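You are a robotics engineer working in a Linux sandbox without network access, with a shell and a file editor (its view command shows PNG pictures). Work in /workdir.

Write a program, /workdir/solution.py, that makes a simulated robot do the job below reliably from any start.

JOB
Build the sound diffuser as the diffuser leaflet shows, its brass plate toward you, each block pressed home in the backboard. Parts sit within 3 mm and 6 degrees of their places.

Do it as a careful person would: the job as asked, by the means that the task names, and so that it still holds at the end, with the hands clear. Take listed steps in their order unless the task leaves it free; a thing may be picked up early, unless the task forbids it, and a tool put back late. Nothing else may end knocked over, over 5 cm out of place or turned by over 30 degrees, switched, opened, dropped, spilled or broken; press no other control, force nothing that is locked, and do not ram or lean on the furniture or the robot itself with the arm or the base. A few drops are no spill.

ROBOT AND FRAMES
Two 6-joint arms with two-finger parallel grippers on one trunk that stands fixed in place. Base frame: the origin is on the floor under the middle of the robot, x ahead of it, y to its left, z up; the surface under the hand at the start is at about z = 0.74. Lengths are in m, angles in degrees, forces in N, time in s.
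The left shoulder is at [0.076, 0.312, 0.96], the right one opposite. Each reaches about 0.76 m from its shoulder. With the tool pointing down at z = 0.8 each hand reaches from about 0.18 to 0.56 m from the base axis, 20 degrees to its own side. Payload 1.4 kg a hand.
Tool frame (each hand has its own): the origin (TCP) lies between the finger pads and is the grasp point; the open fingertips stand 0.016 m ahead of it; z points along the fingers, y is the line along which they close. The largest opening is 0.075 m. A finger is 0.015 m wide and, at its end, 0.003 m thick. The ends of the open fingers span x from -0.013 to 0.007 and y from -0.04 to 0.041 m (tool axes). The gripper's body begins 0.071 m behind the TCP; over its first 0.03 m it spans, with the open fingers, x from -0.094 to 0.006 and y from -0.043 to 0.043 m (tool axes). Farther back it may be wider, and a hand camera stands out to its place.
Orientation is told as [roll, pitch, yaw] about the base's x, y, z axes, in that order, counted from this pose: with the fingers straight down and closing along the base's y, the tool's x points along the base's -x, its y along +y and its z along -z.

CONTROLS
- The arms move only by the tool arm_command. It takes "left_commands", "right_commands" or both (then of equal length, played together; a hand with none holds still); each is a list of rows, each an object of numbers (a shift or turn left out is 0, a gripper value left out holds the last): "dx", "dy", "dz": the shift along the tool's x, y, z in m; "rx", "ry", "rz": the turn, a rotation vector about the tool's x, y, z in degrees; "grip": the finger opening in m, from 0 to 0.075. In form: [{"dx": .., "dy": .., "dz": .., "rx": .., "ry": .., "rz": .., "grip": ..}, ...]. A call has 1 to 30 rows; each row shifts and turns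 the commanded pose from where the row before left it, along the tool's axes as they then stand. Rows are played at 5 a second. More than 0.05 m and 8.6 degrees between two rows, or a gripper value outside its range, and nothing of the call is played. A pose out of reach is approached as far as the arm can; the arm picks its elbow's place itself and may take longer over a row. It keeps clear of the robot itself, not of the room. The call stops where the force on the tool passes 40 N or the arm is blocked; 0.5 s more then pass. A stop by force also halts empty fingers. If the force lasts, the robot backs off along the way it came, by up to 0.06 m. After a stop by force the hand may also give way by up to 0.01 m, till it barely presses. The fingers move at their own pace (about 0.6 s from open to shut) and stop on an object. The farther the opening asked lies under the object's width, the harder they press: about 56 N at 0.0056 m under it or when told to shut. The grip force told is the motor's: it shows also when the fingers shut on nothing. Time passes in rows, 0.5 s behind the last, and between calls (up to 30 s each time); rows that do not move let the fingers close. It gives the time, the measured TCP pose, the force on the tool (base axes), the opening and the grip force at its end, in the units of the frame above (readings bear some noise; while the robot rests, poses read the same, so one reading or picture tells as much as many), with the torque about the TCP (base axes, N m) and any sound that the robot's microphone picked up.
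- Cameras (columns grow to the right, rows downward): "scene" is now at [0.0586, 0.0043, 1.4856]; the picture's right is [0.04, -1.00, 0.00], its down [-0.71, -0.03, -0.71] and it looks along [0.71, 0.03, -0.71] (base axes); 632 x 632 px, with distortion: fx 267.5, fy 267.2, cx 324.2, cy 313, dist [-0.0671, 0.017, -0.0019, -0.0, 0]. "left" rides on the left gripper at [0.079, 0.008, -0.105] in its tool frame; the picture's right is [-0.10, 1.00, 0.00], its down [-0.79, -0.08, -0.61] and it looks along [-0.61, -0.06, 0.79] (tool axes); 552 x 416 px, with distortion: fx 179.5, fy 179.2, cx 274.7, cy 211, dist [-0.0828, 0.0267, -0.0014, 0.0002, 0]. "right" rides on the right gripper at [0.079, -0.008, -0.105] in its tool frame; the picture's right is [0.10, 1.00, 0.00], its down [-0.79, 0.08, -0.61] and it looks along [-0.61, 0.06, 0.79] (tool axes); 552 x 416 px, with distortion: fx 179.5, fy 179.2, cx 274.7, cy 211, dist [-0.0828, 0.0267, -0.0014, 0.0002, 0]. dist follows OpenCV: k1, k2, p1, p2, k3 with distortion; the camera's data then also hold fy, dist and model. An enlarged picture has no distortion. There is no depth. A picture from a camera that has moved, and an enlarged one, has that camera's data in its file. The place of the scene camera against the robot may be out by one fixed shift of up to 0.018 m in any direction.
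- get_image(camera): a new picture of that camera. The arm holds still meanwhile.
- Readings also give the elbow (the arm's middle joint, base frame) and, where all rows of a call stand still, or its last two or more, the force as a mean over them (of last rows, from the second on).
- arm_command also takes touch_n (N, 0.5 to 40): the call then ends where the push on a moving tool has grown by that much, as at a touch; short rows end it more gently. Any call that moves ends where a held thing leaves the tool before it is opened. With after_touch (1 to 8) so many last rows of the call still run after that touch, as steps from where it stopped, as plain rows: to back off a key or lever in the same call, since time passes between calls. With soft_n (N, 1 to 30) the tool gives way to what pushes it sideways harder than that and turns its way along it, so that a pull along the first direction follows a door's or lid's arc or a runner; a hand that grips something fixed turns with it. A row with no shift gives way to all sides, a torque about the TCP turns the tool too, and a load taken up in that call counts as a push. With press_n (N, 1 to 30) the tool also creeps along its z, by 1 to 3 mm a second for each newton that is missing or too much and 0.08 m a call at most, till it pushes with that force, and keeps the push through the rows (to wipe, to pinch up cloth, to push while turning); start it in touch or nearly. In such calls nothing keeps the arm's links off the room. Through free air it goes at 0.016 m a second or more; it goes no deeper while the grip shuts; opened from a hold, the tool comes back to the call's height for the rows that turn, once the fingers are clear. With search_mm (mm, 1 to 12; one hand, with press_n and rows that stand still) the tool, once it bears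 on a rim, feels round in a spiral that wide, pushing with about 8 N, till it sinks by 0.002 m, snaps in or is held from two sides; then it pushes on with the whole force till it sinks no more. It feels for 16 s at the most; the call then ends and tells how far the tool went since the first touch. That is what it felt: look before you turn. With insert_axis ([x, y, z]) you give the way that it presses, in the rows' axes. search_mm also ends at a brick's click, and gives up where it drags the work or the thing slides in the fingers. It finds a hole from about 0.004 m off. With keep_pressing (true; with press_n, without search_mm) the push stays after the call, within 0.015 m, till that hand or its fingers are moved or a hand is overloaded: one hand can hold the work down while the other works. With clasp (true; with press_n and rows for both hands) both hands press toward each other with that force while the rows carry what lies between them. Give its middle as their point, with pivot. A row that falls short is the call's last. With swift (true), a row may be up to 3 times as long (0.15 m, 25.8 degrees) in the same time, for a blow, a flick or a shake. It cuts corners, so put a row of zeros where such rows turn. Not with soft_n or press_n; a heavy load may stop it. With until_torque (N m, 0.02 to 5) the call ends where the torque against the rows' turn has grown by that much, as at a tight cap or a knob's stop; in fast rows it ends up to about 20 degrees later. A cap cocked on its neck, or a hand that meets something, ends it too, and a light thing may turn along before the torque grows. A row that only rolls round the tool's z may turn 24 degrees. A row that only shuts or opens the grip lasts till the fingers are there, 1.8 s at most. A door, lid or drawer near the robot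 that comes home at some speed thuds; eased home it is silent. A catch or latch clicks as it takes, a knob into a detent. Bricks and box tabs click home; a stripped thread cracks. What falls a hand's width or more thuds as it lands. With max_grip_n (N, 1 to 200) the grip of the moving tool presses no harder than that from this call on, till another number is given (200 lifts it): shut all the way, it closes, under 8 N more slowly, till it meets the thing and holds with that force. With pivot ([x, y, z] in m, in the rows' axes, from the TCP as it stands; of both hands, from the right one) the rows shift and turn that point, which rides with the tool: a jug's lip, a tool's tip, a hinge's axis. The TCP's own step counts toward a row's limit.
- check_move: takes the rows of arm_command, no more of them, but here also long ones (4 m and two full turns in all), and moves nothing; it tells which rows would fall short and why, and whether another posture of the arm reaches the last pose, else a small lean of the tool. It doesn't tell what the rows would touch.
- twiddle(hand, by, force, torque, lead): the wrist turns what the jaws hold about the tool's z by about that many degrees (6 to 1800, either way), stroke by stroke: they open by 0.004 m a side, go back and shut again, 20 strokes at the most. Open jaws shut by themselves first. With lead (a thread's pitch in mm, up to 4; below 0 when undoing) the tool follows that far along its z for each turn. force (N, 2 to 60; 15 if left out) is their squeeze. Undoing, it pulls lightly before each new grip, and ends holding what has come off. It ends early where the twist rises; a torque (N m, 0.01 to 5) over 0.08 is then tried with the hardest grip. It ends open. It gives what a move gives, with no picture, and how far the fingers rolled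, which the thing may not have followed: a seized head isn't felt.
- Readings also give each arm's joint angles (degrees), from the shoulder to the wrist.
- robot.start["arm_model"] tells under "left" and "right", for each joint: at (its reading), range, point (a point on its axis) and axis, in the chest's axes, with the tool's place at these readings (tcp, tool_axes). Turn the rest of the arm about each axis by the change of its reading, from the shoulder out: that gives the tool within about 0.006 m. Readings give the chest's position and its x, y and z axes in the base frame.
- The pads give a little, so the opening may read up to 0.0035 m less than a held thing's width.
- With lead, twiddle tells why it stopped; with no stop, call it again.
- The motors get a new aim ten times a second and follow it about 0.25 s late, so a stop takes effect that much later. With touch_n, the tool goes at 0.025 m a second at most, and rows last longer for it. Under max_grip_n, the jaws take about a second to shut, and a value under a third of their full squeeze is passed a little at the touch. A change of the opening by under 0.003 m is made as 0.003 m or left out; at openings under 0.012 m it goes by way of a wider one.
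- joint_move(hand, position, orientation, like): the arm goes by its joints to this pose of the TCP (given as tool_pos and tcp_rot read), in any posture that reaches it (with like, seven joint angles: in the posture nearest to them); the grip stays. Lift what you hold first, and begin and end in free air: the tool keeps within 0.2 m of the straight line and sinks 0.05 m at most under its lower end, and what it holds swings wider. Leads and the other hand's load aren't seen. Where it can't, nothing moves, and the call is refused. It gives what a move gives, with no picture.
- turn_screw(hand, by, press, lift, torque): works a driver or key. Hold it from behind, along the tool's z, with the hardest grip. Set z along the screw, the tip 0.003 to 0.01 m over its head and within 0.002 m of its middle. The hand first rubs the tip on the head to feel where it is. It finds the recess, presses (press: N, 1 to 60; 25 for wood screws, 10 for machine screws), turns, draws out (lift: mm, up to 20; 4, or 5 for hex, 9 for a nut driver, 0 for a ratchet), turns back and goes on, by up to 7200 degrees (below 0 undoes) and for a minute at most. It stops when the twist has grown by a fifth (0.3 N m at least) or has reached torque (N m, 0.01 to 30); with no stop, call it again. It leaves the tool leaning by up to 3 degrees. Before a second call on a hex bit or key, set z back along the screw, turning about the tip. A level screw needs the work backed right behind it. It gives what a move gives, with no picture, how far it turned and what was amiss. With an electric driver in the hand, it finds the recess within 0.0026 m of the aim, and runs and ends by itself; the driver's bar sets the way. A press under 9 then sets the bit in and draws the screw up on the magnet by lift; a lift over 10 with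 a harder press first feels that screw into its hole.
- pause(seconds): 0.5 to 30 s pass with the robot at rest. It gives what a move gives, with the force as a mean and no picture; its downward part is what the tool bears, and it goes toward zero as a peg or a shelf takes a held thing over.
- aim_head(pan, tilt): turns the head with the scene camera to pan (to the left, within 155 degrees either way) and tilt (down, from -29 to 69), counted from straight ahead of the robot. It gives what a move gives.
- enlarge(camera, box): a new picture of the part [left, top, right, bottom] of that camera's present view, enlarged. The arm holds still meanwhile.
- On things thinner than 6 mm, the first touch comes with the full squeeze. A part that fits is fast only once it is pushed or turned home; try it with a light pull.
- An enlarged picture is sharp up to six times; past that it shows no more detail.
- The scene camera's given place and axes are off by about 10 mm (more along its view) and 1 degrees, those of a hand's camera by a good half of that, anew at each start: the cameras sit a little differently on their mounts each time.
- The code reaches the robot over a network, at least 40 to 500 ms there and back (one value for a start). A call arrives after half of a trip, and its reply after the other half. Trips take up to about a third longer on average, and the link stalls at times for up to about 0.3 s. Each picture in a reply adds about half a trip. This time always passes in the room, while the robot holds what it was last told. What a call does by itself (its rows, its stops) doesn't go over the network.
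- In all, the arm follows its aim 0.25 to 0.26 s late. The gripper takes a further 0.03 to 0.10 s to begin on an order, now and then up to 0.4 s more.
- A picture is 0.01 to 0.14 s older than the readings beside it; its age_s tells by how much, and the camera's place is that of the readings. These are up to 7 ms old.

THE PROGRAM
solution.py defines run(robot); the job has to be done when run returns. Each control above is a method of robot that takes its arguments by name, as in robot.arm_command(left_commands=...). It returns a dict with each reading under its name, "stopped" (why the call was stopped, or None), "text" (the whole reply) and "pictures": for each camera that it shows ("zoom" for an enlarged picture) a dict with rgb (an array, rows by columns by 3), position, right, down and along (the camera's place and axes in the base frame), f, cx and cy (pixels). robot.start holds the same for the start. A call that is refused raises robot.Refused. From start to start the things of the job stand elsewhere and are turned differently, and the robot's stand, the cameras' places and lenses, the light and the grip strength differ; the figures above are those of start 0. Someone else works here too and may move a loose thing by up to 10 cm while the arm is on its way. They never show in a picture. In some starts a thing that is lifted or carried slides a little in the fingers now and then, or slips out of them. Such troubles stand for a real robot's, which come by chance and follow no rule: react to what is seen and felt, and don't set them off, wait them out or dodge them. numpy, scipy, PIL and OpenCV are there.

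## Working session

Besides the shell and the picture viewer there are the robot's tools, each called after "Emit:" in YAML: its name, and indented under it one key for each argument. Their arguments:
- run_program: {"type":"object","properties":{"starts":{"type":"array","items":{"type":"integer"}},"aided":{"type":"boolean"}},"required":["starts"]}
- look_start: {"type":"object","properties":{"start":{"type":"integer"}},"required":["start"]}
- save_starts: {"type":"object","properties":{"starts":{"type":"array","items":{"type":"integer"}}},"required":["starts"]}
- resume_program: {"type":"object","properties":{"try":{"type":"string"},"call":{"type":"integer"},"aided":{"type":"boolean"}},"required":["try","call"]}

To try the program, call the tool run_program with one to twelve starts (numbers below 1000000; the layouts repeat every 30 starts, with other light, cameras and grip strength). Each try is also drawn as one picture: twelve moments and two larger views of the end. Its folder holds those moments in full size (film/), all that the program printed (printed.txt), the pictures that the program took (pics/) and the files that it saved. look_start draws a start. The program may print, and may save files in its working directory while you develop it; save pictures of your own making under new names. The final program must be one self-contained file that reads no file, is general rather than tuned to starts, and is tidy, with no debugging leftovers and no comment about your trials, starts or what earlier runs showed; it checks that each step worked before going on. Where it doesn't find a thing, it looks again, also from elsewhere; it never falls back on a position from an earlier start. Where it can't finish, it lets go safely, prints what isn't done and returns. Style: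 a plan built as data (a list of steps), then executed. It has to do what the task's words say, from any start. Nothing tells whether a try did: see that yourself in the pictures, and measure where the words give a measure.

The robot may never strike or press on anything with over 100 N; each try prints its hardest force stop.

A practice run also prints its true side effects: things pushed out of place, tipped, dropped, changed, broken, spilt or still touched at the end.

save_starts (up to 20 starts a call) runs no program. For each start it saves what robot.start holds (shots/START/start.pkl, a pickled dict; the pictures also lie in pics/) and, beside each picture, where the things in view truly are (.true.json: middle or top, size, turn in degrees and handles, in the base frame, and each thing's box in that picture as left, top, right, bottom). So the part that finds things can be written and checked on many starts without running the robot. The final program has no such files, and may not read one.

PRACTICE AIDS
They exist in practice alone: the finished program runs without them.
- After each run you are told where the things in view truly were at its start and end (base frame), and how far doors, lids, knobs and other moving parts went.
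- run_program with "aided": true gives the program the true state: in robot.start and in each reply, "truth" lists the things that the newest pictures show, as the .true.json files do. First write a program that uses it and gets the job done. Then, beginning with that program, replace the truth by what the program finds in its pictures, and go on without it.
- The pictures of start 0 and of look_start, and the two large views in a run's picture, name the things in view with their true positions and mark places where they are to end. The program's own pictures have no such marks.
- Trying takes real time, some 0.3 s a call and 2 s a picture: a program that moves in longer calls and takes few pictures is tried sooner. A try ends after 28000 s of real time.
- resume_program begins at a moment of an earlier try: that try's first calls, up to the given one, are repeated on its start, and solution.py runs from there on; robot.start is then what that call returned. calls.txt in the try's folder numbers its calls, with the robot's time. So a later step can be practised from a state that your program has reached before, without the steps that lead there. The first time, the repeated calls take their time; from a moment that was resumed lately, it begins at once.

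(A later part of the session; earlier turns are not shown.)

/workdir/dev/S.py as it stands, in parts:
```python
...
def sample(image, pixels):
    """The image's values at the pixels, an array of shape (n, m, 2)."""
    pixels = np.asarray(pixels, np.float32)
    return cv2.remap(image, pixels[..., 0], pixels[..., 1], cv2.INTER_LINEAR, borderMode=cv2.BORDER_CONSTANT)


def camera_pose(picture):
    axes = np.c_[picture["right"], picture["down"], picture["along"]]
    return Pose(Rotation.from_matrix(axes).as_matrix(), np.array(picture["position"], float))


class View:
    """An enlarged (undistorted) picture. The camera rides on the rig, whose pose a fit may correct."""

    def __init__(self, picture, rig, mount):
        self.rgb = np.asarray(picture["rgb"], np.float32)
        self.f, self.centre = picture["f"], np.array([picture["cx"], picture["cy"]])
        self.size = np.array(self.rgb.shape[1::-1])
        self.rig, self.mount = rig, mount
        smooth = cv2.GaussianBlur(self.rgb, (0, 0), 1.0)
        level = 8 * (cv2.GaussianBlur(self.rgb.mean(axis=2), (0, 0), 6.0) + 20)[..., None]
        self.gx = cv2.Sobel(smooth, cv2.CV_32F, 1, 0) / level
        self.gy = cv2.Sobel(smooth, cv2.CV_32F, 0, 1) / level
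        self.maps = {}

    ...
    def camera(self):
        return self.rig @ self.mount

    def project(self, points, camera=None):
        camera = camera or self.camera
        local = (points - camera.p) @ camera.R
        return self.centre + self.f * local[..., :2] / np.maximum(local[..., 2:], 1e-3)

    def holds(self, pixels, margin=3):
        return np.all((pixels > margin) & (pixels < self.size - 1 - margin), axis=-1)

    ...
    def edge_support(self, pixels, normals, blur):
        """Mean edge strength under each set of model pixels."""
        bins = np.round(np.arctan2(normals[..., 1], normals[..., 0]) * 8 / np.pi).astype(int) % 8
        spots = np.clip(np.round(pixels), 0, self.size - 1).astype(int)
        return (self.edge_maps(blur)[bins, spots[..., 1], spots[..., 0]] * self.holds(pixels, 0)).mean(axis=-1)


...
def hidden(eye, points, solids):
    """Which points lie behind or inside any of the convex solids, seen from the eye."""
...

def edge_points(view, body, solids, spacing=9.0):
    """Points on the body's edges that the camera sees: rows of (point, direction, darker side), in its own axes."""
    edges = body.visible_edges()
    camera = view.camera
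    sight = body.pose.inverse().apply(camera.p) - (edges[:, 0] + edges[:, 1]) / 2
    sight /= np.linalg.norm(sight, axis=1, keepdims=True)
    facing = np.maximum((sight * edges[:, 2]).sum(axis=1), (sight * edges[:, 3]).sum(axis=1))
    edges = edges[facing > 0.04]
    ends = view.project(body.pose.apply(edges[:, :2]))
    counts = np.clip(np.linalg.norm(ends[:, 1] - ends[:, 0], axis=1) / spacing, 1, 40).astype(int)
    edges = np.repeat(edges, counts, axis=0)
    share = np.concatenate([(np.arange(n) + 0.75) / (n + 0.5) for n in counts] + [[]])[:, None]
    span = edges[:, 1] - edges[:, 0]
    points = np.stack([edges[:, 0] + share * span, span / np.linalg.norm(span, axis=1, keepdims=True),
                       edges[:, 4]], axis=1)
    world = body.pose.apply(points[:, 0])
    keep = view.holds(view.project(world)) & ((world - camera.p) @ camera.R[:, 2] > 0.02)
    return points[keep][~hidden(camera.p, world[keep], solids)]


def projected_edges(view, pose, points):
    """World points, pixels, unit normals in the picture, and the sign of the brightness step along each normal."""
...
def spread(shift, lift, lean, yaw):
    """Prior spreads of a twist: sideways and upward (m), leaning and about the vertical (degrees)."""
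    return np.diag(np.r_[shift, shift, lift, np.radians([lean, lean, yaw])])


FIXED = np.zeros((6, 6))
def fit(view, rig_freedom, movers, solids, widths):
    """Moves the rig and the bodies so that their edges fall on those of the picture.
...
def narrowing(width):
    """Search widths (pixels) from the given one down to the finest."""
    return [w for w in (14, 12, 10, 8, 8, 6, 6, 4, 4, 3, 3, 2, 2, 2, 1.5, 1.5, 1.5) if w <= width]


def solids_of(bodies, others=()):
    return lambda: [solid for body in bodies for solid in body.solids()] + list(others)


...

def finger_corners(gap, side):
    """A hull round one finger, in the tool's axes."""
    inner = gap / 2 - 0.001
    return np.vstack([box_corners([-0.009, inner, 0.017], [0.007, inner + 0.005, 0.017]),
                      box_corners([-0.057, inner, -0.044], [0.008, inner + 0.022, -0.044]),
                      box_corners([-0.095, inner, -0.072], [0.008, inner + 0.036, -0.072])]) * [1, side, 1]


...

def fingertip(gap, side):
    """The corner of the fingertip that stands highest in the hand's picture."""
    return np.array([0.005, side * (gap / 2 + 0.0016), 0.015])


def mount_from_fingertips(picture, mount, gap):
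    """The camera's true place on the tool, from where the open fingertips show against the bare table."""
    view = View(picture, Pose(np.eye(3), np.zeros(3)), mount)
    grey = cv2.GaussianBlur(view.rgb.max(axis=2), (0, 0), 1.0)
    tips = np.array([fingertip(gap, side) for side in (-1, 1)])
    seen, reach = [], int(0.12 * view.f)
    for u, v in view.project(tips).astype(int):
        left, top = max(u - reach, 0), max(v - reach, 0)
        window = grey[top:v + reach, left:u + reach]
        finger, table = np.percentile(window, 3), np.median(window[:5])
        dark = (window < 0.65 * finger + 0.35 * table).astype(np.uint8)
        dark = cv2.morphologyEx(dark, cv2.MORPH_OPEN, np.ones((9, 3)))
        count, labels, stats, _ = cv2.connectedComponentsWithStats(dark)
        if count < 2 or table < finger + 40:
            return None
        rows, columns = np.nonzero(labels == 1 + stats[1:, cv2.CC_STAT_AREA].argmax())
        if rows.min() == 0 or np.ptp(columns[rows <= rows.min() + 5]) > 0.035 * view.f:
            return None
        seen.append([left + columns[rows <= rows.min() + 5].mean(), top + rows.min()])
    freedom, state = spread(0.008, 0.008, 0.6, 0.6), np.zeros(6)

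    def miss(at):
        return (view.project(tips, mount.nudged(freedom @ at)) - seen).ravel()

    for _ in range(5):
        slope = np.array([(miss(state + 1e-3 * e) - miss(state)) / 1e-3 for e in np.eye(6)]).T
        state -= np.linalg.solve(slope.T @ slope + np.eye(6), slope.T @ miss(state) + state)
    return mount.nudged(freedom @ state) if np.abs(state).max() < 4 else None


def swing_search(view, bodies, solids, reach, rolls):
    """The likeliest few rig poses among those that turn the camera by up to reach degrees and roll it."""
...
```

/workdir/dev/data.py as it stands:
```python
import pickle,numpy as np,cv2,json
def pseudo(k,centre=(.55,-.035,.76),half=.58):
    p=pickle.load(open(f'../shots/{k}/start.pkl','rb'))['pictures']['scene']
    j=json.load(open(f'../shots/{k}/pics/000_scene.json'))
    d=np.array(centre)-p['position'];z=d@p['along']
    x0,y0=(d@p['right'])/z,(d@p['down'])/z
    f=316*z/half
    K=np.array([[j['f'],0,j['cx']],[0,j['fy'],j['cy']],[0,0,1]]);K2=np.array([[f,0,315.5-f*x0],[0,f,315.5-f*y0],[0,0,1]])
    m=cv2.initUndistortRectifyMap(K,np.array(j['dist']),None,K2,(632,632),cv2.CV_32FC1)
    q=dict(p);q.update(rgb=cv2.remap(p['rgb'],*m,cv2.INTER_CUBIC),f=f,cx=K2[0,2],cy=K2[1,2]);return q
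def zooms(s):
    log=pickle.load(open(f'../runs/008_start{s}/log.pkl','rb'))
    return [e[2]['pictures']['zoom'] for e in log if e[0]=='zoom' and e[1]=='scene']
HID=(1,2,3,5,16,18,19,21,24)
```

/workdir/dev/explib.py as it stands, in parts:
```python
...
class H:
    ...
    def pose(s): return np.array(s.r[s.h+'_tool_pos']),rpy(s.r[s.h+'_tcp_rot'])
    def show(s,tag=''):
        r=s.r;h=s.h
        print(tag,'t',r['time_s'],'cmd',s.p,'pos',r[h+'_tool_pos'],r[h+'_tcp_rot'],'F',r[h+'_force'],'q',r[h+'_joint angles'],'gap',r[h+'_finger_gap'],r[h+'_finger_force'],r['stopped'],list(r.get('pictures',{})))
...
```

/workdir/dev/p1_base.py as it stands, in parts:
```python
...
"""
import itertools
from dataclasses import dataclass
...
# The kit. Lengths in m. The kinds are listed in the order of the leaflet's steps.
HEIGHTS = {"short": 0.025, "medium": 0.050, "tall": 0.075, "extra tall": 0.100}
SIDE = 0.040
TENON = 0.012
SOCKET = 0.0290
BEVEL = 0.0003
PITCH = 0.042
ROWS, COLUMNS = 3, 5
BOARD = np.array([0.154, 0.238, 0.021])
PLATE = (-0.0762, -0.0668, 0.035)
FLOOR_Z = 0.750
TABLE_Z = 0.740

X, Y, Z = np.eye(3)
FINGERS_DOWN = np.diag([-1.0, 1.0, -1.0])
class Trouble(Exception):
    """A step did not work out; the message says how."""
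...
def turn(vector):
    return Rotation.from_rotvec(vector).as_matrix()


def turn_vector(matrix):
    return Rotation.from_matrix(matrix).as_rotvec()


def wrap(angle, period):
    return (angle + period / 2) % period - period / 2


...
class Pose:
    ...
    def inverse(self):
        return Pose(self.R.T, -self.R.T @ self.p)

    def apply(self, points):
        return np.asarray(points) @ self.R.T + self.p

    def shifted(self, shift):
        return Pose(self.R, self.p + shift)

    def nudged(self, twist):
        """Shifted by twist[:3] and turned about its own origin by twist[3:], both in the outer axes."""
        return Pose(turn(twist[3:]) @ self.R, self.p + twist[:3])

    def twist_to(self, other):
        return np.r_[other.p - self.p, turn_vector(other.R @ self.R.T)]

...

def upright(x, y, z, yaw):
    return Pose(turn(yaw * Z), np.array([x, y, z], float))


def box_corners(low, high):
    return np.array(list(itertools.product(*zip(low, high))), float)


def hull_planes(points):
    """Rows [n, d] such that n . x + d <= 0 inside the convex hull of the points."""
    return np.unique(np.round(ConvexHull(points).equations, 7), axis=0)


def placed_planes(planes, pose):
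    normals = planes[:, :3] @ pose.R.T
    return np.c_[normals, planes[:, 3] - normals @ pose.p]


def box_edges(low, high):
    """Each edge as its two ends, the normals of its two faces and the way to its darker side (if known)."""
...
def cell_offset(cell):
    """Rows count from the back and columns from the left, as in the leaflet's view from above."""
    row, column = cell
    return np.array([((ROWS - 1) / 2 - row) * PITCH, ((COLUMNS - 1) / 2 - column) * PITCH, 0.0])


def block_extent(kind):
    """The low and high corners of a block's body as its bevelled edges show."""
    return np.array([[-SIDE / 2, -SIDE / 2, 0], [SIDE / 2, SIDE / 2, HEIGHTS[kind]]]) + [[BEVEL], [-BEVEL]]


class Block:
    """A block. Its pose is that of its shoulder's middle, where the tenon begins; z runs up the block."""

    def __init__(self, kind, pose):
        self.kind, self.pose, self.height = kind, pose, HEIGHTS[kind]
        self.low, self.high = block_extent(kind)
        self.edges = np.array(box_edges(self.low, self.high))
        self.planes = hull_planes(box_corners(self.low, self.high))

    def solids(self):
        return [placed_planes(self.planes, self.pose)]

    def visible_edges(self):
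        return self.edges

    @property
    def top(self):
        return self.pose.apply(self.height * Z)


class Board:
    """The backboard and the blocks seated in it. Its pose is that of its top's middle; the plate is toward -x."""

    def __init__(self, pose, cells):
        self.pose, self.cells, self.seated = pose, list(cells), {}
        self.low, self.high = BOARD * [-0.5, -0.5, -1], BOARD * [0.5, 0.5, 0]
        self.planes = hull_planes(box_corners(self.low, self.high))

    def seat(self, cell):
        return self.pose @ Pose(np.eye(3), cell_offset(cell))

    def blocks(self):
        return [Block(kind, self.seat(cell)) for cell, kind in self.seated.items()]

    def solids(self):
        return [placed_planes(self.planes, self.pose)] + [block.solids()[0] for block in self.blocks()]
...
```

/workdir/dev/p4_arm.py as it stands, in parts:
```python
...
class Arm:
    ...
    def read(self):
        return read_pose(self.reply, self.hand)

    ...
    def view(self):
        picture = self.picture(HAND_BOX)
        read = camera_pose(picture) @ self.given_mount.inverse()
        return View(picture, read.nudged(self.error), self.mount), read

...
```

View /workdir/pics/m.png

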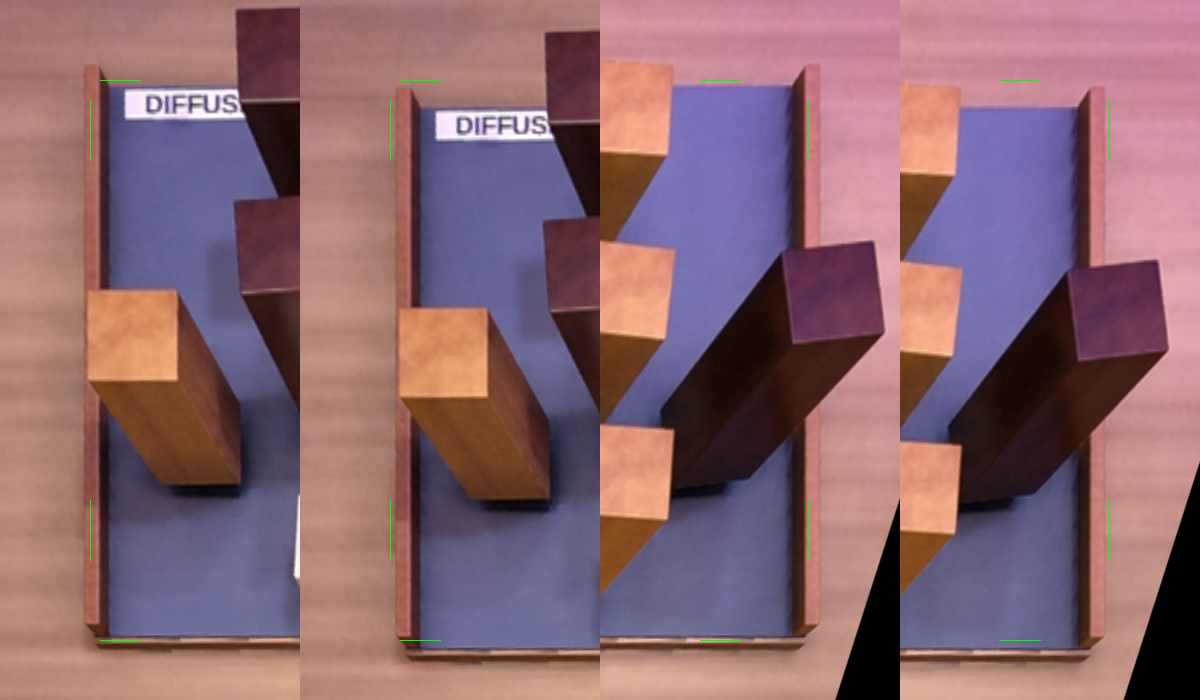

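```bash
cd /workdir/dev; python - <<'EOF'
s=open('p1_base.py').read()
s=s.replace('''PLATE = (-0.0762, -0.0668, 0.035)
FLOOR_Z''','''PLATE = (-0.0762, -0.0668, 0.035)
TRAY = np.array([0.274, 0.762, 0.010])
RIM = 0.009
FLOOR_Z''').replace("TENON = 0.012\n","TENON, TENON_SIDE = 0.012, 0.028\n")
a=s.index('def block_extent');
s=s[:a]+'''def block_extent(kind):
    """The low and high corners of a block's body as its bevelled edges show."""
    return np.array([[-SIDE / 2, -SIDE / 2, 0], [SIDE / 2, SIDE / 2, HEIGHTS[kind]]]) + [[BEVEL], [-BEVEL]]


@dataclass
class Box:
    pose: Pose
    low: np.ndarray
    high: np.ndarray

    def planes(self):
        return placed_planes(np.r_[np.c_[np.eye(3), -self.high], np.c_[-np.eye(3), self.low]], self.pose)

    def distance(self, points):
        """How far each point is from the box; negative inside it."""
        local = (points - self.pose.p) @ self.pose.R
        beyond = np.maximum(self.low - local, local - self.high)
        return np.linalg.norm(np.maximum(beyond, 0), axis=-1) + np.minimum(beyond.max(axis=-1), 0)

    def corners(self):
        return self.pose.apply(box_corners(self.low, self.high))


class Block:
    """A block. Its pose is that of its shoulder's middle, where the tenon begins; z runs up the block."""

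    def __init__(self, kind, pose):
        self.kind, self.pose, self.height = kind, pose, HEIGHTS[kind]

    def boxes(self):
        half = TENON_SIDE / 2
        return [Box(self.pose, *block_extent(self.kind)),
                Box(self.pose, np.array([-half, -half, -TENON]), np.array([half, half, 0]))]

    def visible_edges(self):
        return np.array(box_edges(*block_extent(self.kind)))

    @property
    def middle(self):
        return self.pose.apply(self.height / 2 * Z)

    @property
    def standing(self):
        return self.pose.R[2, 2] > 0.95


class Board:
    """The backboard and the blocks seated in it. Its pose is that of its top's middle; the plate is toward -x."""

    def __init__(self, pose, cells):
        self.pose, self.cells, self.seated = pose, list(cells), {}
        self.low, self.high = BOARD * [-0.5, -0.5, -1], BOARD * [0.5, 0.5, 0]

    def seat(self, cell):
        return self.pose @ Pose(np.eye(3), cell_offset(cell))

    def blocks(self):
        return [Block(kind, self.seat(cell)) for cell, kind in self.seated.items()]

    def boxes(self):
        return [Box(self.pose, self.low, self.high)] + [block.boxes()[0] for block in self.blocks()]

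    def visible_edges(self):
        edges = box_edges(self.low, self.high)
        near, far, half = PLATE
        for x, darker in ((near, -X), (far, X)):
            edges.append([np.array([x, -half, 0]), np.array([x, half, 0]), Z, Z, darker])
        for side in (-1, 1):
            edges.append([np.array([near, side * half, 0]), np.array([far, side * half, 0]), Z, Z, side * Y])
        for cell in self.cells:
            middle = cell_offset(cell)
            if cell in self.seated:
                edges += box_edges(*(middle + block_extent(self.seated[cell])))
                continue
            for out, along in ((X, Y), (-X, Y), (Y, X), (-Y, X)):
                rim = middle + out * SOCKET / 2
                edges.append([rim - along * SOCKET / 2, rim + along * SOCKET / 2, -out, -out, -Z - out])
        return np.array(edges)


class Tray:
    """The tray with a rim at either end. Its pose is that of its floor's middle."""

    def __init__(self, pose):
        self.pose = pose

    def boxes(self):
        x, y, z = TRAY * [0.5, 0.5, 1]
        return [Box(self.pose, np.array(low), np.array(high)) for low, high in (
            ([-x, -y, -z], [x, y, 0]), ([-x, y, -z], [x, y + RIM, RIM]), ([-x, -y - RIM, -z], [x, -y, RIM]))]

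    def visible_edges(self):
        edges = np.array([edge for box in self.boxes() for edge in box_edges(box.low, box.high)])
        return edges[edges[:, :2, 2].min(axis=1) >= 0]

    def floor_under(self, points):
        inside = np.all(np.abs(self.pose.inverse().apply(points))[..., :2] < TRAY[:2] / 2 + 0.005, axis=-1)
        return np.where(inside, self.pose.p[2], self.pose.p[2] - TRAY[2])
'''
open('p1_base.py','w').write(s)
s=open('p2_fit.py').read()
a=s.index('def solids_of')
s=s[:a]+'''def solids_of(bodies):
    return [box.planes() for body in bodies for box in body.boxes()]


def support_of(results):
    """The support of all the points of a fit together."""
    return sum(count * support for count, support in results) / max(sum(count for count, _ in results), 1)


def grid(middle, reach, step):
    """Points round the middle, on its level, as far as the reach along x and along y."""
    x, y = (np.arange(-int(far / step), int(far / step) + 1) * step for far in np.broadcast_to(reach, 2))
    return middle + np.stack(np.broadcast_arrays(x[:, None], y, 0.0), axis=-1).reshape(-1, 3)


def slide_search(view, body, solids, places, yaws, blur=2.0):
    """Tries the body at the places, turned by the yaws, and leaves it where the picture's edges agree best."""
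    start, best = body.pose, (-1, body.pose)
    for yaw in np.radians(yaws):
        body.pose = start.nudged(np.r_[0, 0, 0, 0, 0, yaw])
        points = edge_points(view, body, solids_of([body]) + solids, 5.0)
        if len(points) == 0:
            continue
        world, _, normals, _ = projected_edges(view, body.pose, points[::len(points) // 110 + 1])
        for some in np.array_split(places, len(places) // 2000 + 1):
            support = view.edge_support(view.project(world - start.p + some[:, None]), normals, blur)
            if support.max() > best[0]:
                best = (support.max(), Pose(body.pose.R, some[support.argmax()]))
    body.pose = best[1]
'''
open('p2_fit.py','w').write(s)
EOF
cat > p4_survey.py <<'EOF'


# ---------------------------------------------------------------- finding the things

# How many times brighter than the backboard's top each wood is in red, green and blue: facing up, facing sideways.
WOOD = {"short": ((3.1, 3.1, 2.2), (1.56, 1.32, 0.78)), "medium": ((2.25, 0.89, 0.81), (1.24, 0.37, 0.23)),
        "tall": ((2.5, 1.85, 1.02), (1.35, 0.85, 0.28)), "extra tall": ((1.09, 0.63, 0.58), (0.62, 0.33, 0.19))}
WOOD_SPREAD = ((0.22, 0.16, 0.24), (0.55, 0.28, 0.40))
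# What share of the paper's red, green and blue the leaflet's plan view prints for each kind, and for no block.
INK = {"short": (0.78, 0.68, 0.55), "medium": (0.54, 0.15, 0.16), "tall": (0.66, 0.41, 0.23),
       "extra tall": (0.27, 0.17, 0.18), None: (0.17, 0.19, 0.25)}
ALL_CELLS = list(itertools.product(range(ROWS), range(COLUMNS)))


def tone(rgb):
    """Brightness, red over green and green over blue, as logarithms."""
    return np.log(np.minimum(rgb, 255) + 4.0) @ np.array([[1 / 3, 1, 0], [1 / 3, -1, 1], [1 / 3, 0, -1]])


def board_colour(view, board, solids):
    """The colour of the backboard's top, from the bare strips round and between the sockets."""
    points = board.pose.apply([[x, y, 0] for x in np.array([-1.5, -0.5, 0.5, 1.62]) * PITCH
                               for y in np.linspace(-0.112, 0.112, 17)])
    seen = view.holds(view.project(points)) & ~hidden(view.camera.p, points, solids)
    return np.median(view.colours(points[seen][None])[0], axis=0) if seen.any() else None


def wood_match(colours, kind, sideways, reference):
    """How well colours agree with a face of that kind of block (0 to 1)."""
    miss = (tone(colours) - tone(reference * WOOD[kind][sideways])) / WOOD_SPREAD[sideways]
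    return np.exp(-0.125 * np.sum(miss ** 2, axis=-1) ** 1.5)


def colour_support(view, block, solids, reference):
    """The share of the block's faces that shows, and how well that part has the block's colour."""
    low, high = block_extent(block.kind)
    shares = np.array(list(itertools.product((0.2, 0.5, 0.8), repeat=3)))
    points, sideways = [], []
    for axis, end in itertools.product(range(3), (0, 1)):
        face = shares[shares[:, axis] == 0.5]
        face[:, axis] = end
        face, normal = block.pose.apply(low + face * (high - low)), block.pose.R[:, axis] * (2 * end - 1)
        sight = view.camera.p - face.mean(axis=0)
        if normal @ sight > 0.2 * np.linalg.norm(sight):
            points.append(face)
            sideways += [normal[2] < 0.6] * len(face)
    points, sideways = np.concatenate(points), np.array(sideways)
    seen = view.holds(view.project(points)) & ~hidden(view.camera.p, points, solids)
    colours = view.colours(points[None])[0]
    match = np.where(sideways, *(wood_match(colours, block.kind, side, reference) for side in (1, 0)))
    return seen.mean(), match[seen].sum() / max(seen.sum(), 1)


def find_board(view, board, middle, reach, yaws):
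    """Slides the board's edges over the picture and fits them. Returns their support."""
    board.pose = Pose(board.pose.R, np.array(middle, float))
    slide_search(view, board, [], grid(board.pose.p, reach, 0.004), yaws, 2.0)
    return support_of(fit(view, FIXED, [(board, spread(0.005, 0, 0, 2))], lambda: solids_of([board]), narrowing(3)))


def block_candidates(view, kind, reference, places):
    """Standing blocks of the kind whose tops have the right colour and outline in the picture, the best first."""
    tops = places + (TENON + HEIGHTS[kind]) * Z
    patch = grid(np.zeros(3), 0.0101, 0.01)
    colour = np.concatenate([wood_match(view.colours(some[:, None] + patch), kind, 0, reference).mean(axis=1)
                             for some in np.array_split(tops, len(tops) // 8000 + 1)])
    places, tops, colour = (column[colour > 0.45] for column in (places, tops, colour))
    if len(places) == 0:
        return []
    outline = np.array([[out * SIDE / 2 + along * k * SIDE, along, 0 * Z] for k in (-0.3, -0.1, 0.1, 0.3)
                        for out, along in ((X, Y), (-X, Y), (Y, X), (-Y, X))])
    yaws, scores = np.radians(np.arange(-45, 45, 15)), []
    for yaw in yaws:
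        world, _, normals, _ = projected_edges(view, upright(*tops.mean(axis=0), yaw), outline)
        scores.append(colour * view.edge_support(view.project(world - tops.mean(axis=0) + tops[:, None]), normals, 1.5))
    scores, found = np.array(scores), []
    while len(found) < 8 and scores.max() > 0.1:
        which, where = np.unravel_index(scores.argmax(), scores.shape)
        found.append(Block(kind, upright(*(places[where] + TENON * Z), yaws[which])))
        scores[:, np.linalg.norm(places - places[where], axis=1) < 0.02] = 0
    return found


def overlaps(block, bodies):
    inner = block.middle + box_corners([-0.012] * 3, [0.012] * 3) @ block.pose.R.T
    return any(box.distance(inner).min() < 0 for body in bodies for box in body.boxes())


def find_blocks(view, wanted, known, places, reference, hiding=()):
    """Finds up to the wanted count of each kind of block at the places, among the known bodies."""
    def rate(block, others):
        solids = solids_of(others) + list(hiding)
        (count, edges), = fit(view, FIXED, [(block, spread(0.004, 0, 0, 10))],
                              lambda: solids + solids_of([block]), narrowing(2))
        shown, colour = colour_support(view, block, solids, reference)
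        return edges * colour if count >= 6 and shown > 0.2 else 0.0

    candidates = [block for kind, count in wanted.items() if count > 0
                  for block in block_candidates(view, kind, reference, places)]
    ratings = {block: rate(block, known) for block in candidates}
    found = []
    while ratings and max(ratings.values()) > 0.35:
        best = max(ratings, key=ratings.get)
        del ratings[best]
        if sum(block.kind == best.kind for block in found) < wanted[best.kind] and not overlaps(best, known + found):
            found.append(best)
            for block in ratings:
                if np.linalg.norm(block.middle - best.middle) < 0.13:
                    ratings[block] = rate(block, known + found)
    return found


def quadrilaterals(rgb):
    """The corners of dark four-sided patches on a bright ground, clockwise from the upper left."""
    blue = cv2.GaussianBlur(rgb[..., 2], (0, 0), 0.7)
    paper = cv2.dilate(blue, np.ones((25, 25)))
    for share in (0.5, 0.6, 0.7):
        for contour in cv2.findContours((blue < share * paper).astype(np.uint8), cv2.RETR_LIST,
                                        cv2.CHAIN_APPROX_SIMPLE)[0]:
            area = cv2.contourArea(contour)
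            if area > 500 and cv2.contourArea(contour, oriented=True) < 0:
                points = contour[:, 0].astype(np.float32)
                corners = points[(points @ np.array([[-1, 1, 1, -1], [-1, -1, 1, 1]])).argmax(axis=0)]
                if 0.9 < cv2.contourArea(corners) / area < 1.1:
                    yield corners


def read_plan_view(view):
    """The leaflet's view from above: its kinds by cell, its corners in the picture and how far its colours are off."""
    half = BOARD[:2] / 2
    frame = np.float32([[half[0], half[1]], [half[0], -half[1]], [-half[0], -half[1]], [-half[0], half[1]]])
    spots = np.array([grid(cell_offset(cell), 0.0091, 0.009) for cell in ALL_CELLS])[..., :2]
    margin = np.array([[[x, y] for x in (-0.04, 0, 0.04) for y in (-half[1] - 0.01, half[1] + 0.01)]
                       + [[-half[0] - 0.012, y] for y in (-0.08, -0.06, 0.06, 0.08)]])
    best = (None, None, np.inf)
    for corners in quadrilaterals(view.rgb):
        to_picture = cv2.getPerspectiveTransform(frame, corners)
        paper = np.percentile(sample(view.rgb, cv2.perspectiveTransform(margin, to_picture))[0], 75, axis=0)
        tones = tone(sample(view.rgb, cv2.perspectiveTransform(spots, to_picture)))
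        inks, cast = tone(paper * np.array(list(INK.values()))), np.zeros(3)
        for _ in range(3):
            miss = tones[:, :, None] - inks - cast
            cost = np.sum((miss / [0.2, 0.12, 0.15]) ** 2, axis=-1).mean(axis=1)
            cast = cast + 0.8 * miss[np.arange(len(cost)), :, cost.argmin(axis=1)].mean(axis=(0, 1))
        kinds = [list(INK)[k] for k in cost.argmin(axis=1)]
        off = cost.min(axis=1).max() + np.sum((cast / 0.3) ** 2)
        if len(set(kinds)) >= len(HEIGHTS) and off < best[2]:
            best = ({cell: kind for cell, kind in zip(ALL_CELLS, kinds) if kind}, corners, off)
    return best
EOF
cat > build.sh <<'EOF'
#!/bin/sh
cd /workdir/dev
cat p1_base.py p2_fit.py p3_hand_vision.py p4_survey.py p5_*.py p6_*.py p7_*.py > S.py 2>/dev/null
cat S.py $1 > ../solution.py
EOF
chmod +x build.sh; mv p4_arm.py p5_arm.py; cat p1_base.py p2_fit.py p3_hand_vision.py p4_survey.py > S.py
cat > t9.py <<'EOF'
from S import *
from t1 import blocks,cells
from data import *
import time,sys,viz
np.set_printoptions(precision=2,suppress=True,linewidth=170)
I=Pose(np.eye(3),np.zeros(3))
G={(r,c):{'T':'tall','S':'short','X':'extra tall','M':'medium'}[ch] for r,row in enumerate(['TSXMT','MX-SX','STMTS']) for c,ch in enumerate(row) if ch!='-'}
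pics=[(f'z{s}',zooms(s)[0]) for s in (0,3,5,22)]+[(k,pseudo(k)) for k in range(30) if k not in HID]
for name,z in pics[:int(sys.argv[1])]:
    t=time.time();v=View(z,camera_pose(z),I)
    plan,corners,off=read_plan_view(v);t1=time.time()
    B=Board(upright(0,0,0,0),cells)
    sb=find_board(v,B,[.52,0,.772],(.2,.3),range(-12,13,4));t2=time.time()
    T=Tray(B.pose.shifted([0,0,-.022]));slide_search(v,T,solids_of([B]),grid(T.pose.p,(.12,.2),.004),np.arange(-3,3.1,1))
    st=fit(v,FIXED,[(T,spread(.005,0,0,1))],lambda:solids_of([T,B]),narrowing(3));t3=time.time()
    ref=board_colour(v,B,solids_of([B]))
    P=grid(T.pose.p,(.25,.5),.004);P[:,2]=T.floor_under(P)
    f=find_blocks(v,{'short':4,'medium':3,'tall':4,'extra tall':3},[B,T],P,ref);t4=time.time()
    W=upright(.52,-.035,.772,0)@B.pose.inverse();err=[]
    for b in blocks():
        d=[(np.linalg.norm(W.apply(x.pose.p)-b.pose.p),x) for x in f if x.kind==b.kind];d,x=min(d,key=lambda e:e[0]) if d else (1,b)
        err.append((d*1e3,abs(np.degrees(wrap((W@x.pose).yaw-b.pose.yaw,np.pi/2)))))
    print(name,'plan',plan==G,round(off,1),'board',B.pose.p*1e3,round(sb,2),'tray',W.apply(T.pose.p)*1e3,round(st[0][1],2),len(f),np.max(err,axis=0),np.diff([t,t1,t2,t3,t4]))
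EOF
python t9.py 25
```

```text
z0 plan True 1.9 board [513.76 -28.74 772.  ] 0.86 tray [557.34 -29.94 750.  ] 0.67 14 [5.21 6.02] [0.07 1.33 0.36 1.13]
z3 plan True 2.8 board [516.23 -59.02 772.  ] 0.79 tray [557.91 -33.01 750.  ] 0.53 14 [9.27 5.02] [0.04 1.14 0.33 1.03]
z5 plan True 2.3 board [544.24 -44.14 772.  ] 0.92 tray [559.04 -36.98 750.  ] 0.72 14 [2.99 6.35] [0.04 1.12 0.31 1.15]
z22 plan True 4.1 board [532.25 -56.13 772.  ] 0.75 tray [556.37 -35.11 750.  ] 0.42 14 [10.21  4.89] [0.03 1.15 0.38 1.3 ]
0 plan True 5.9 board [514.79 -26.92 772.  ] 0.86 tray [558.98 -30.01 750.  ] 0.59 14 [4.85 5.65] [0.04 1.22 0.35 0.92]
4 plan True 3.0 board [520.07 -39.09 772.  ] 0.88 tray [557.95 -36.63 750.  ] 0.66 14 [2.32 5.18] [0.04 1.12 0.36 0.98]
6 plan True 4.2 board [542.46 -23.08 772.  ] 0.89 tray [560.69 -34.46 750.  ] 0.62 14 [3.6  6.51] [0.04 1.16 0.33 1.02]
7 plan True 2.6 board [548.91 -44.77 772.  ] 0.91 tray [560.5  -32.44 750.  ] 0.67 14 [2.55 4.94] [0.03 1.13 0.32 1.25]
8 plan False 5.1 board [528.52 -40.34 772.  ] 0.91 tray [559.55 -34.81 750.  ] 0.64 14 [1.84 6.15] [0.04 1.39 0.44 0.89]
9 plan True 5.1 board [533.72 -31.53 772.  ] 0.89 tray [560.42 -33.54 750.  ] 0.62 14 [1.95 6.96] [0.04 1.28 0.37 0.93]
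10 plan True 5.5 board [536.06 -48.99 772.  ] 0.63 tray [578.57 -40.15 750.  ] 0.4 14 [15.15  5.63] [0.03 1.17 0.27 0.84]
11 plan True 3.6 board [548.22 -36.03 772.  ] 0.81 tray [560.9  -32.17 750.  ] 0.52 14 [7.38 5.9 ] [0.03 1.05 0.31 1.07]
12 plan True 4.3 board [552.78 -34.95 772.  ] 0.89 tray [560.78 -31.95 750.  ] 0.62 14 [3.8  5.62] [0.04 1.19 0.33 0.86]
13 plan True 4.6 board [518.29 -33.65 772.  ] 0.82 tray [559.84 -32.04 750.  ] 0.6 14 [7.8  6.08] [0.04 0.99 0.35 1.  ]
14 plan False 7.0 board [513.4  -36.19 772.  ] 0.87 tray [560.03 -36.27 750.  ] 0.53 14 [4.84 4.89] [0.03 1.09 0.33 1.14]
15 plan True 3.6 board [531.97 -28.96 772.  ] 0.9 tray [560.26 -35.05 750.  ] 0.6 14 [6.03 6.44] [0.04 1.16 0.33 1.01]
17 plan True 3.5 board [522.17  -5.59 772.  ] 0.89 tray [559.69 -30.1  750.  ] 0.67 14 [3.12 7.59] [0.04 1.23 0.38 0.88]
20 plan False 7.1 board [539.55 -37.03 772.  ] 0.9 tray [560.12 -30.75 750.  ] 0.65 14 [2.72 4.94] [0.03 1.07 0.3  0.98]
22 plan True 4.9 board [527.37 -53.93 772.  ] 0.76 tray [558.52 -30.83 750.  ] 0.45 14 [7.74 6.06] [0.04 1.2  0.36 1.18]
23 plan True 3.4 board [535.92 -12.8  772.  ] 0.92 tray [560.96 -35.41 750.  ] 0.66 14 [2.25 5.15] [0.04 1.13 0.31 1.05]
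25 plan True 3.9 board [501.45 -47.44 772.  ] 0.89 tray [558.02 -35.67 750.  ] 0.62 14 [3.4  6.65] [0.04 1.24 0.39 0.83]
26 plan True 4.2 board [537.35 -30.28 772.  ] 0.87 tray [560.24 -31.6  750.  ] 0.63 14 [3.31 5.11] [0.03 1.06 0.3  1.02]
27 plan True 3.7 board [502.31 -31.17 772.  ] 0.9 tray [559.11 -36.06 750.  ] 0.72 14 [1.2  5.25] [0.03 1.06 0.34 0.94]
28 plan False 5.9 board [498.97 -25.75 772.  ] 0.79 tray [553.62 -35.25 750.  ] 0.55 14 [7.72 4.27] [0.04 1.13 0.34 1.17]
29 plan False 4.7 board [541.26 -33.92 772.  ] 0.86 tray [560.8  -27.68 750.  ] 0.63 14 [5.36 6.36] [0.04 1.19 0.36 0.94]
```

```bash
cd /workdir/dev; cat > t10.py <<'EOF'
from S import *
from data import *
np.set_printoptions(precision=2,suppress=True,linewidth=170)
I=Pose(np.eye(3),np.zeros(3))
L='TSXMTMX-SXSTMTS'
pics=[(f'z{s}',zooms(s)[0]) for s in (0,3,5,22)]+[(f'y{s}',zooms(s)[2]) for s in (0,3,5,22)]+[(k,pseudo(k)) for k in (7,8,14,20,28,29)]
half=BOARD[:2]/2
frame = np.float32([[half[0], half[1]], [half[0], -half[1]], [-half[0], -half[1]], [-half[0], half[1]]])
spots = np.array([grid(cell_offset(cell), 0.0091, 0.009) for cell in ALL_CELLS])[..., :2]
ims=[]
for name,z in pics:
    v=View(z,camera_pose(z),I);plan,corners,off=read_plan_view(v)
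    H=cv2.getPerspectiveTransform(frame,corners)
    c=sample(v.rgb,cv2.perspectiveTransform(spots,H)).mean(1);t=tone(c);t-=t.mean(0)
    print(name,*[k+str(t[[i for i in range(15) if L[i]==k]].mean(0)) for k in 'SMTX-'],c.mean(0).round())
    xs=np.linspace(.1,-.1,100);ys=np.linspace(.15,-.15,150)
    im=sample(v.rgb,cv2.perspectiveTransform(np.stack(np.broadcast_arrays(xs[:,None],ys),-1).copy(),H)).astype(np.uint8)
    for x,y in spots.reshape(-1,2): im[int((.1-x)*495+.5),int((.15-y)*496.6+.5)]=(0,255,0)
    ims.append(cv2.resize(im,None,fx=1.4,fy=1.4))
cv2.imwrite('../pics/m.png',np.vstack([np.hstack(ims[:7]),np.hstack(ims[7:])])[...,::-1])
EOF
python t10.py
```

```text
z0 S[ 0.62 -0.3   0.08] M[-0.29  0.59 -0.23] T[ 0.15 -0.03  0.39] X[-0.55 -0.   -0.26] -[-0.6  -0.43 -0.4 ] [114.  72.  71.]
z3 S[ 0.62 -0.31  0.08] M[-0.29  0.58 -0.22] T[ 0.16 -0.03  0.39] X[-0.55  0.   -0.27] -[-0.6  -0.4  -0.41] [128.  77.  77.]
z5 S[ 0.64 -0.32  0.07] M[-0.3   0.61 -0.23] T[ 0.16 -0.04  0.41] X[-0.56  0.01 -0.27] -[-0.61 -0.41 -0.42] [110.  64.  64.]
z22 S[ 0.58 -0.28  0.09] M[-0.27  0.55 -0.22] T[ 0.14 -0.02  0.36] X[-0.51 -0.01 -0.26] -[-0.56 -0.4  -0.38] [156. 105. 109.]
y0 S[ 0.63 -0.31  0.08] M[-0.29  0.6  -0.23] T[ 0.16 -0.03  0.39] X[-0.55 -0.01 -0.26] -[-0.6  -0.43 -0.41] [114.  72.  70.]
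y3 S[ 0.62 -0.31  0.08] M[-0.29  0.59 -0.23] T[ 0.15 -0.03  0.39] X[-0.55 -0.   -0.26] -[-0.57 -0.42 -0.39] [128.  77.  76.]
y5 S[ 0.65 -0.33  0.07] M[-0.3   0.61 -0.23] T[ 0.16 -0.04  0.41] X[-0.57  0.01 -0.27] -[-0.61 -0.41 -0.42] [109.  64.  63.]
y22 S[ 0.59 -0.29  0.08] M[-0.27  0.55 -0.22] T[ 0.14 -0.02  0.37] X[-0.52 -0.   -0.26] -[-0.56 -0.41 -0.38] [156. 105. 108.]
7 S[ 0.64 -0.31  0.11] M[-0.29  0.57 -0.22] T[ 0.18 -0.04  0.37] X[-0.59  0.03 -0.28] -[-0.64 -0.41 -0.4 ] [108.  67.  72.]
8 S[ 0.61 -0.29  0.09] M[-0.27  0.48 -0.19] T[ 0.17 -0.03  0.32] X[-0.57  0.05 -0.24] -[-0.61 -0.29 -0.36] [161. 103. 100.]
14 S[ 0.54 -0.28  0.07] M[-0.24  0.45 -0.16] T[ 0.14 -0.01  0.29] X[-0.48  0.02 -0.21] -[-0.52 -0.27 -0.31] [166. 112. 108.]
20 S[ 0.59 -0.28  0.1 ] M[-0.26  0.47 -0.19] T[ 0.17 -0.03  0.31] X[-0.56  0.04 -0.24] -[-0.6  -0.29 -0.36] [153. 102. 103.]
28 S[ 0.56 -0.31  0.1 ] M[-0.25  0.5  -0.2 ] T[ 0.15 -0.03  0.32] X[-0.52  0.05 -0.25] -[-0.53 -0.3  -0.33] [184. 114. 120.]
29 S[ 0.62 -0.31  0.07] M[-0.29  0.52 -0.18] T[ 0.17 -0.04  0.34] X[-0.56  0.05 -0.23] -[-0.61 -0.29 -0.38] [135.  83.  77.]
```

View /workdir/pics/m.png

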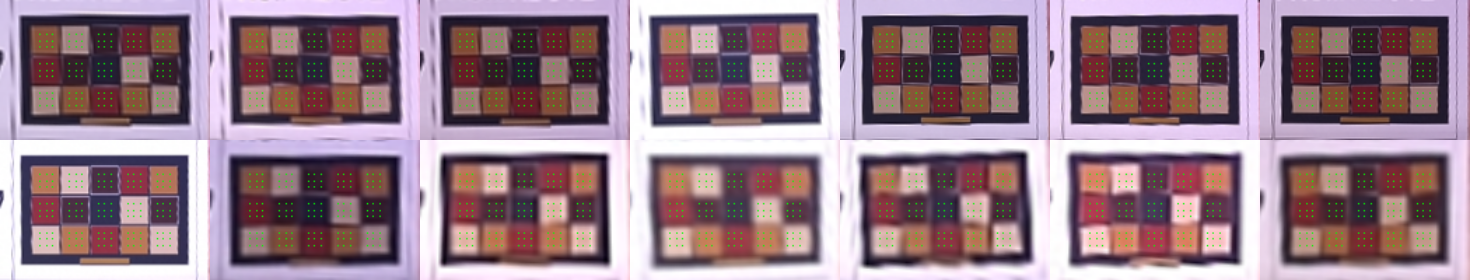

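```bash
cd /workdir/dev; python - <<'EOF'
s=open('p4_survey.py').read()
a=s.index('# What share of the paper');b=s.index('ALL_CELLS =')
s=s[:a]+'''# The tones that the leaflet's plan view prints for each kind, and for no block, against their mean.
INK = {"short": (0.62, -0.31, 0.08), "medium": (-0.29, 0.57, -0.22), "tall": (0.16, -0.03, 0.38),
       "extra tall": (-0.55, 0.01, -0.26), None: (-0.59, -0.39, -0.40)}
'''+s[b:]
a=s.index('def read_plan_view')
s=s[:a]+'''def read_plan_view(view):
    """The leaflet's view from above: its kinds by cell and its corners in the picture, or None."""
    x, y = BOARD[:2] / 2
    frame = np.float32([[x, y], [x, -y], [-x, -y], [-x, y]])
    spots = np.array([grid(cell_offset(cell), 0.0091, 0.009) for cell in ALL_CELLS])[..., :2]
    best, least = None, 12.0
    for corners in quadrilaterals(view.rgb):
        tones = tone(sample(view.rgb, cv2.perspectiveTransform(spots, cv2.getPerspectiveTransform(frame, corners))))
        miss = tones[:, :, None] - tones.mean(axis=(0, 1)) - np.array(list(INK.values()))
        for _ in range(3):
            cost = np.sum((miss / [0.2, 0.12, 0.15]) ** 2, axis=-1).mean(axis=1)
            miss = miss - miss[np.arange(len(cost)), :, cost.argmin(axis=1)].mean(axis=(0, 1))
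        kinds = [list(INK)[k] for k in cost.argmin(axis=1)]
        if set(kinds) >= set(HEIGHTS) and cost.min(axis=1).max() < least:
            best = {cell: kind for cell, kind in zip(ALL_CELLS, kinds) if kind}, corners
            least = cost.min(axis=1).max()
    return best


def ground_point(view, pixel, height):
    ray = view.camera.R @ np.r_[(pixel - view.centre) / view.f, 1]
    return view.camera.p + ray * (height - view.camera.p[2]) / ray[2]


class Head:
    """The head camera. It takes enlarged pictures of parts of the table and keeps what its place was off by."""

    def __init__(self, robot):
        self.robot, self.error, self.whole = robot, np.zeros(6), None

    def aim(self, pan, tilt):
        self.robot.aim_head(pan=pan, tilt=tilt)
        picture = self.robot.get_image(camera="scene")["pictures"]["scene"]
        self.whole = View(picture, camera_pose(picture), IDENTITY)

    def view(self, middle, reach):
        pixel = self.whole.project(np.array(middle, float))
        half = min(self.whole.f * reach / np.linalg.norm(middle - self.whole.camera.p), self.whole.size.min() / 2 - 1)
        pixel = np.clip(pixel, half, self.whole.size - half)
        box = np.r_[pixel - half, pixel + half].astype(int).tolist()
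        picture = self.robot.enlarge(camera="scene", box=box)["pictures"]["zoom"]
        self.read = camera_pose(picture)
        return View(picture, self.read.nudged(self.error), IDENTITY, spacing=4.5)

    def note_sighting(self, view):
        self.error = self.read.twist_to(view.rig)
'''
open('p4_survey.py','w').write(s)
s=open('p2_fit.py').read()
s=s.replace("def __init__(self, picture, rig, mount):","def __init__(self, picture, rig, mount, spacing=9.0):").replace("self.rig, self.mount = rig, mount\n","self.rig, self.mount, self.spacing = rig, mount, spacing\n")
s=s.replace("def edge_points(view, body, solids, spacing=9.0):","def edge_points(view, body, solids):").replace("axis=1) / spacing, 1, 40)","axis=1) / view.spacing, 1, 40)").replace("solids_of([body]) + solids, 5.0)","solids_of([body]) + solids)")
open('p2_fit.py','w').write(s)
s=open('p1_base.py').read()
s=s.replace('''def upright(''','''IDENTITY = Pose(np.eye(3), np.zeros(3))


def upright(''')
open('p1_base.py','w').write(s)
s=open('p3_hand_vision.py').read()
s=s.replace("Pose(np.eye(3), np.zeros(3))","IDENTITY")
a=s.index('def finger_corners');b=s.index('def fingertip')
s=s[:a]+'''def gripper_parts(gap):
    """The fingers and the body in the tool's axes, each as sections (z, low x, low y, high x, high y) along z."""
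    inner = gap / 2 - 0.001
    finger = np.array([[0.017, -0.009, inner, 0.007, inner + 0.005], [-0.044, -0.057, inner, 0.008, inner + 0.022],
                       [-0.072, -0.095, inner, 0.008, inner + 0.036]])
    body = np.array([[-0.068, -0.1, -0.07, 0.01, 0.07], [-0.2, -0.1, -0.07, 0.01, 0.07]])
    return [finger, finger[:, [0, 1, 4, 3, 2]] * [1, 1, -1, 1, -1], body]


def gripper_solids(tool, gap):
    hulls = [np.vstack([box_corners([x0, y0, z], [x1, y1, z]) for z, x0, y0, x1, y1 in part])
             for part in gripper_parts(gap)]
    return [placed_planes(hull_planes(hull), tool) for hull in hulls]


'''+s[b:]
open('p3_hand_vision.py','w').write(s)
EOF
cat > p5_arm.py <<'EOF'


# ---------------------------------------------------------------- an arm

JOINTS = [0, 1, 3, 4, 5, 6]
ELBOW = 2
HAND_BOX = [110, 45, 440, 294]
TIP_BOX = [185, 135, 365, 271]
REST = {"dz": 0.0}
MOST_ROWS = 30


def leaning(position, tilt, yaw=0.0):
    """A tool pose with the fingers pointing down and, by tilt degrees, away from the robot."""
    return Pose(turn(yaw * Z) @ turn(-np.radians(tilt) * Y) @ FINGERS_DOWN, np.array(position, float))


class Kinematics:
    """An arm's joints. Each method works on many postures or poses at once."""

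    def __init__(self, model, chest):
        self.rest = np.radians(model["at"])[JOINTS]
        self.limits = np.radians(model["range"])[JOINTS]
        self.points = np.array(model["point"])[JOINTS] + chest
        self.axes = np.array(model["axis"])[JOINTS]
        self.axes /= np.linalg.norm(self.axes, axis=1, keepdims=True)
        self.crosses = np.cross(np.eye(3), self.axes[:, None])
        self.tool = Pose(Rotation.from_matrix(np.array(model["tool_axes"]).T).as_matrix(), model["tcp"] + chest)

    def forward(self, angles):
        """The tool's axes, its position and its Jacobian."""
        change = (angles - self.rest)[..., None, None]
        turns = np.eye(3) + np.sin(change) * self.crosses + (1 - np.cos(change)) * (self.crosses @ self.crosses)
        R, p = np.tile(np.eye(3), (len(angles), 1, 1)), np.zeros((len(angles), 3))
        axes, points = np.zeros((2, len(angles), len(JOINTS), 3))
        for joint, (axis, point) in enumerate(zip(self.axes, self.points)):
            axes[:, joint], points[:, joint] = R @ axis, R @ point + p
            R = R @ turns[:, joint]
            p = points[:, joint] - R @ point
        p = R @ self.tool.p + p
        return R @ self.tool.R, p, np.concatenate([np.cross(axes, p[:, None] - points), axes], 2).transpose(0, 2, 1)

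    def inverse(self, poses, seed=np.radians([15.0, 45, 70, 40, 90, 15])):
        """Joint angles for the poses, and whether they reach them."""
        wanted_R, wanted_p = np.array([pose.R for pose in poses]), np.array([pose.p for pose in poses])
        angles, scale = np.tile(seed, (len(poses), 1)), np.array([1, 1, 1, 0.2, 0.2, 0.2])
        for _ in range(25):
            R, p, jacobian = self.forward(angles)
            miss = np.c_[wanted_p - p, turn_vector(wanted_R @ R.transpose(0, 2, 1))] * scale
            reached = np.linalg.norm(miss, axis=1) < 5e-6
            if reached.all():
                break
            slope = (jacobian * scale[:, None]).transpose(0, 2, 1)
            step = np.linalg.solve(slope @ slope.transpose(0, 2, 1) + 2e-6 * np.eye(6), slope @ miss[..., None])[..., 0]
            angles = np.clip(angles + step / np.maximum(np.abs(step).max(axis=1, keepdims=True) / 0.3, 1),
                             *self.limits.T)
        return angles, reached


class Arm:
    """Moves one tool to true poses: it allows for the joints' friction and for what the readings are off by."""

    def __init__(self, robot, hand):
        self.robot, self.hand, self.side = robot, hand, 1 if hand == "left" else -1
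        self.reply = robot.start
        self.kinematics = Kinematics(robot.start["arm_model"][hand], np.array(robot.start["chest position"]))
        self.aim = self.read
        self.given_mount = self.read.inverse() @ camera_pose(robot.start["pictures"][hand])
        self.mount = self.given_mount
        self.sightings = []
        self.error = np.zeros(6)
        self.lag = np.radians([[0.25, 1.3, 0.7, 0.7, 0.5, 0.5], [0.25, 1.7, 1.1, 1.1, 0.5, 0.5]])
        self.held = None
        self.snapped = False

    @property
    def read(self):
        angles = Rotation.from_euler("xyz", self.reply[self.hand + "_tcp_rot"], degrees=True)
        return Pose(angles.as_matrix() @ FINGERS_DOWN, np.array(self.reply[self.hand + "_tool_pos"], float))

    @property
    def tool(self):
        return self.read.nudged(self.error)

    @property
    def gap(self):
        return self.reply[self.hand + "_finger_gap"]

    @property
    def force(self):
        return np.array(self.reply.get(self.hand + "_mean force", self.reply[self.hand + "_force"]))

    @property
    def angles(self):
        return self.kinematics.inverse([self.read], np.radians(self.reply[self.hand + "_joint angles"])[JOINTS])[0][0]

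    @property
    def grips_block(self):
        return abs(self.gap - SIDE) < 0.005 and self.reply[self.hand + "_finger_force"] > 10

    def load(self, tool=None):
        """The held block where it is, or would be with the tool at that pose."""
        return Block(self.held.kind, (tool or self.tool) @ self.held.pose)

    def error_at(self, position):
        """The readings' error as earlier sightings near that position showed it, the recent ones first."""
        if not self.sightings:
            return self.error
        places, errors = (np.array(column) for column in zip(*self.sightings))
        weights = 0.9 ** np.arange(len(places))[::-1] / (np.sum((places - position) ** 2, axis=1) + 0.02 ** 2) ** 2
        return weights @ errors / weights.sum()

    def note_sighting(self, read, tool):
        self.error = read.twist_to(tool)
        self.sightings.append((tool.p, self.error))

    def strain(self, poses):
        """How hard each pose is to reach: 0 with the elbow well bent, infinite out of reach."""
        angles, reached = self.kinematics.inverse([pose.nudged(-self.error_at(pose.p)) for pose in poses])
        room = np.degrees(np.minimum(angles - self.kinematics.limits[:, 0], self.kinematics.limits[:, 1] - angles))
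        bend = np.degrees(angles[:, ELBOW])
        return np.where(reached & (room.min(axis=1) > 4) & (bend > 36), (np.maximum(68 - bend, 0) / 16) ** 2, np.inf)

    def rows_to(self, aim, step):
        twist = self.aim.twist_to(aim)
        count = int(max(np.linalg.norm(twist[:3]) / step, np.linalg.norm(twist[3:]) / np.radians(7.0))) + 1
        rows = []
        for _ in range(count):
            local = np.r_[twist[:3] @ self.aim.R, np.degrees(twist[3:] @ self.aim.R)] / count
            rows.append(dict(zip(("dx", "dy", "dz", "rx", "ry", "rz"), local.tolist())))
            self.aim = self.aim.nudged(twist / count)
        return rows

    def play(self, rows, **options):
        for first in range(0, len(rows), MOST_ROWS):
            self.reply = self.robot.arm_command(**{self.hand + "_commands": rows[first:first + MOST_ROWS]}, **options)
            self.snapped |= "snap" in self.reply["text"]
            if self.reply["stopped"]:
                self.aim = self.read
                raise Trouble(f"the {self.hand} arm was stopped: {self.reply['stopped']}")

    def move(self, *poses, step=0.03, rests=1, grip=None, free=True):
        """Goes through the poses in straight lines. Each joint is led by the lag it last showed in free air."""
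        before = angles = self.angles
        aimed = self.kinematics.inverse([self.aim], before)[0][0]
        rows = []
        for pose in poses:
            wanted, reached = (one[0] for one in self.kinematics.inverse([pose.nudged(-self.error)], angles))
            if not reached:
                raise Trouble(f"the {self.hand} arm does not reach {pose.p.round(3)}")
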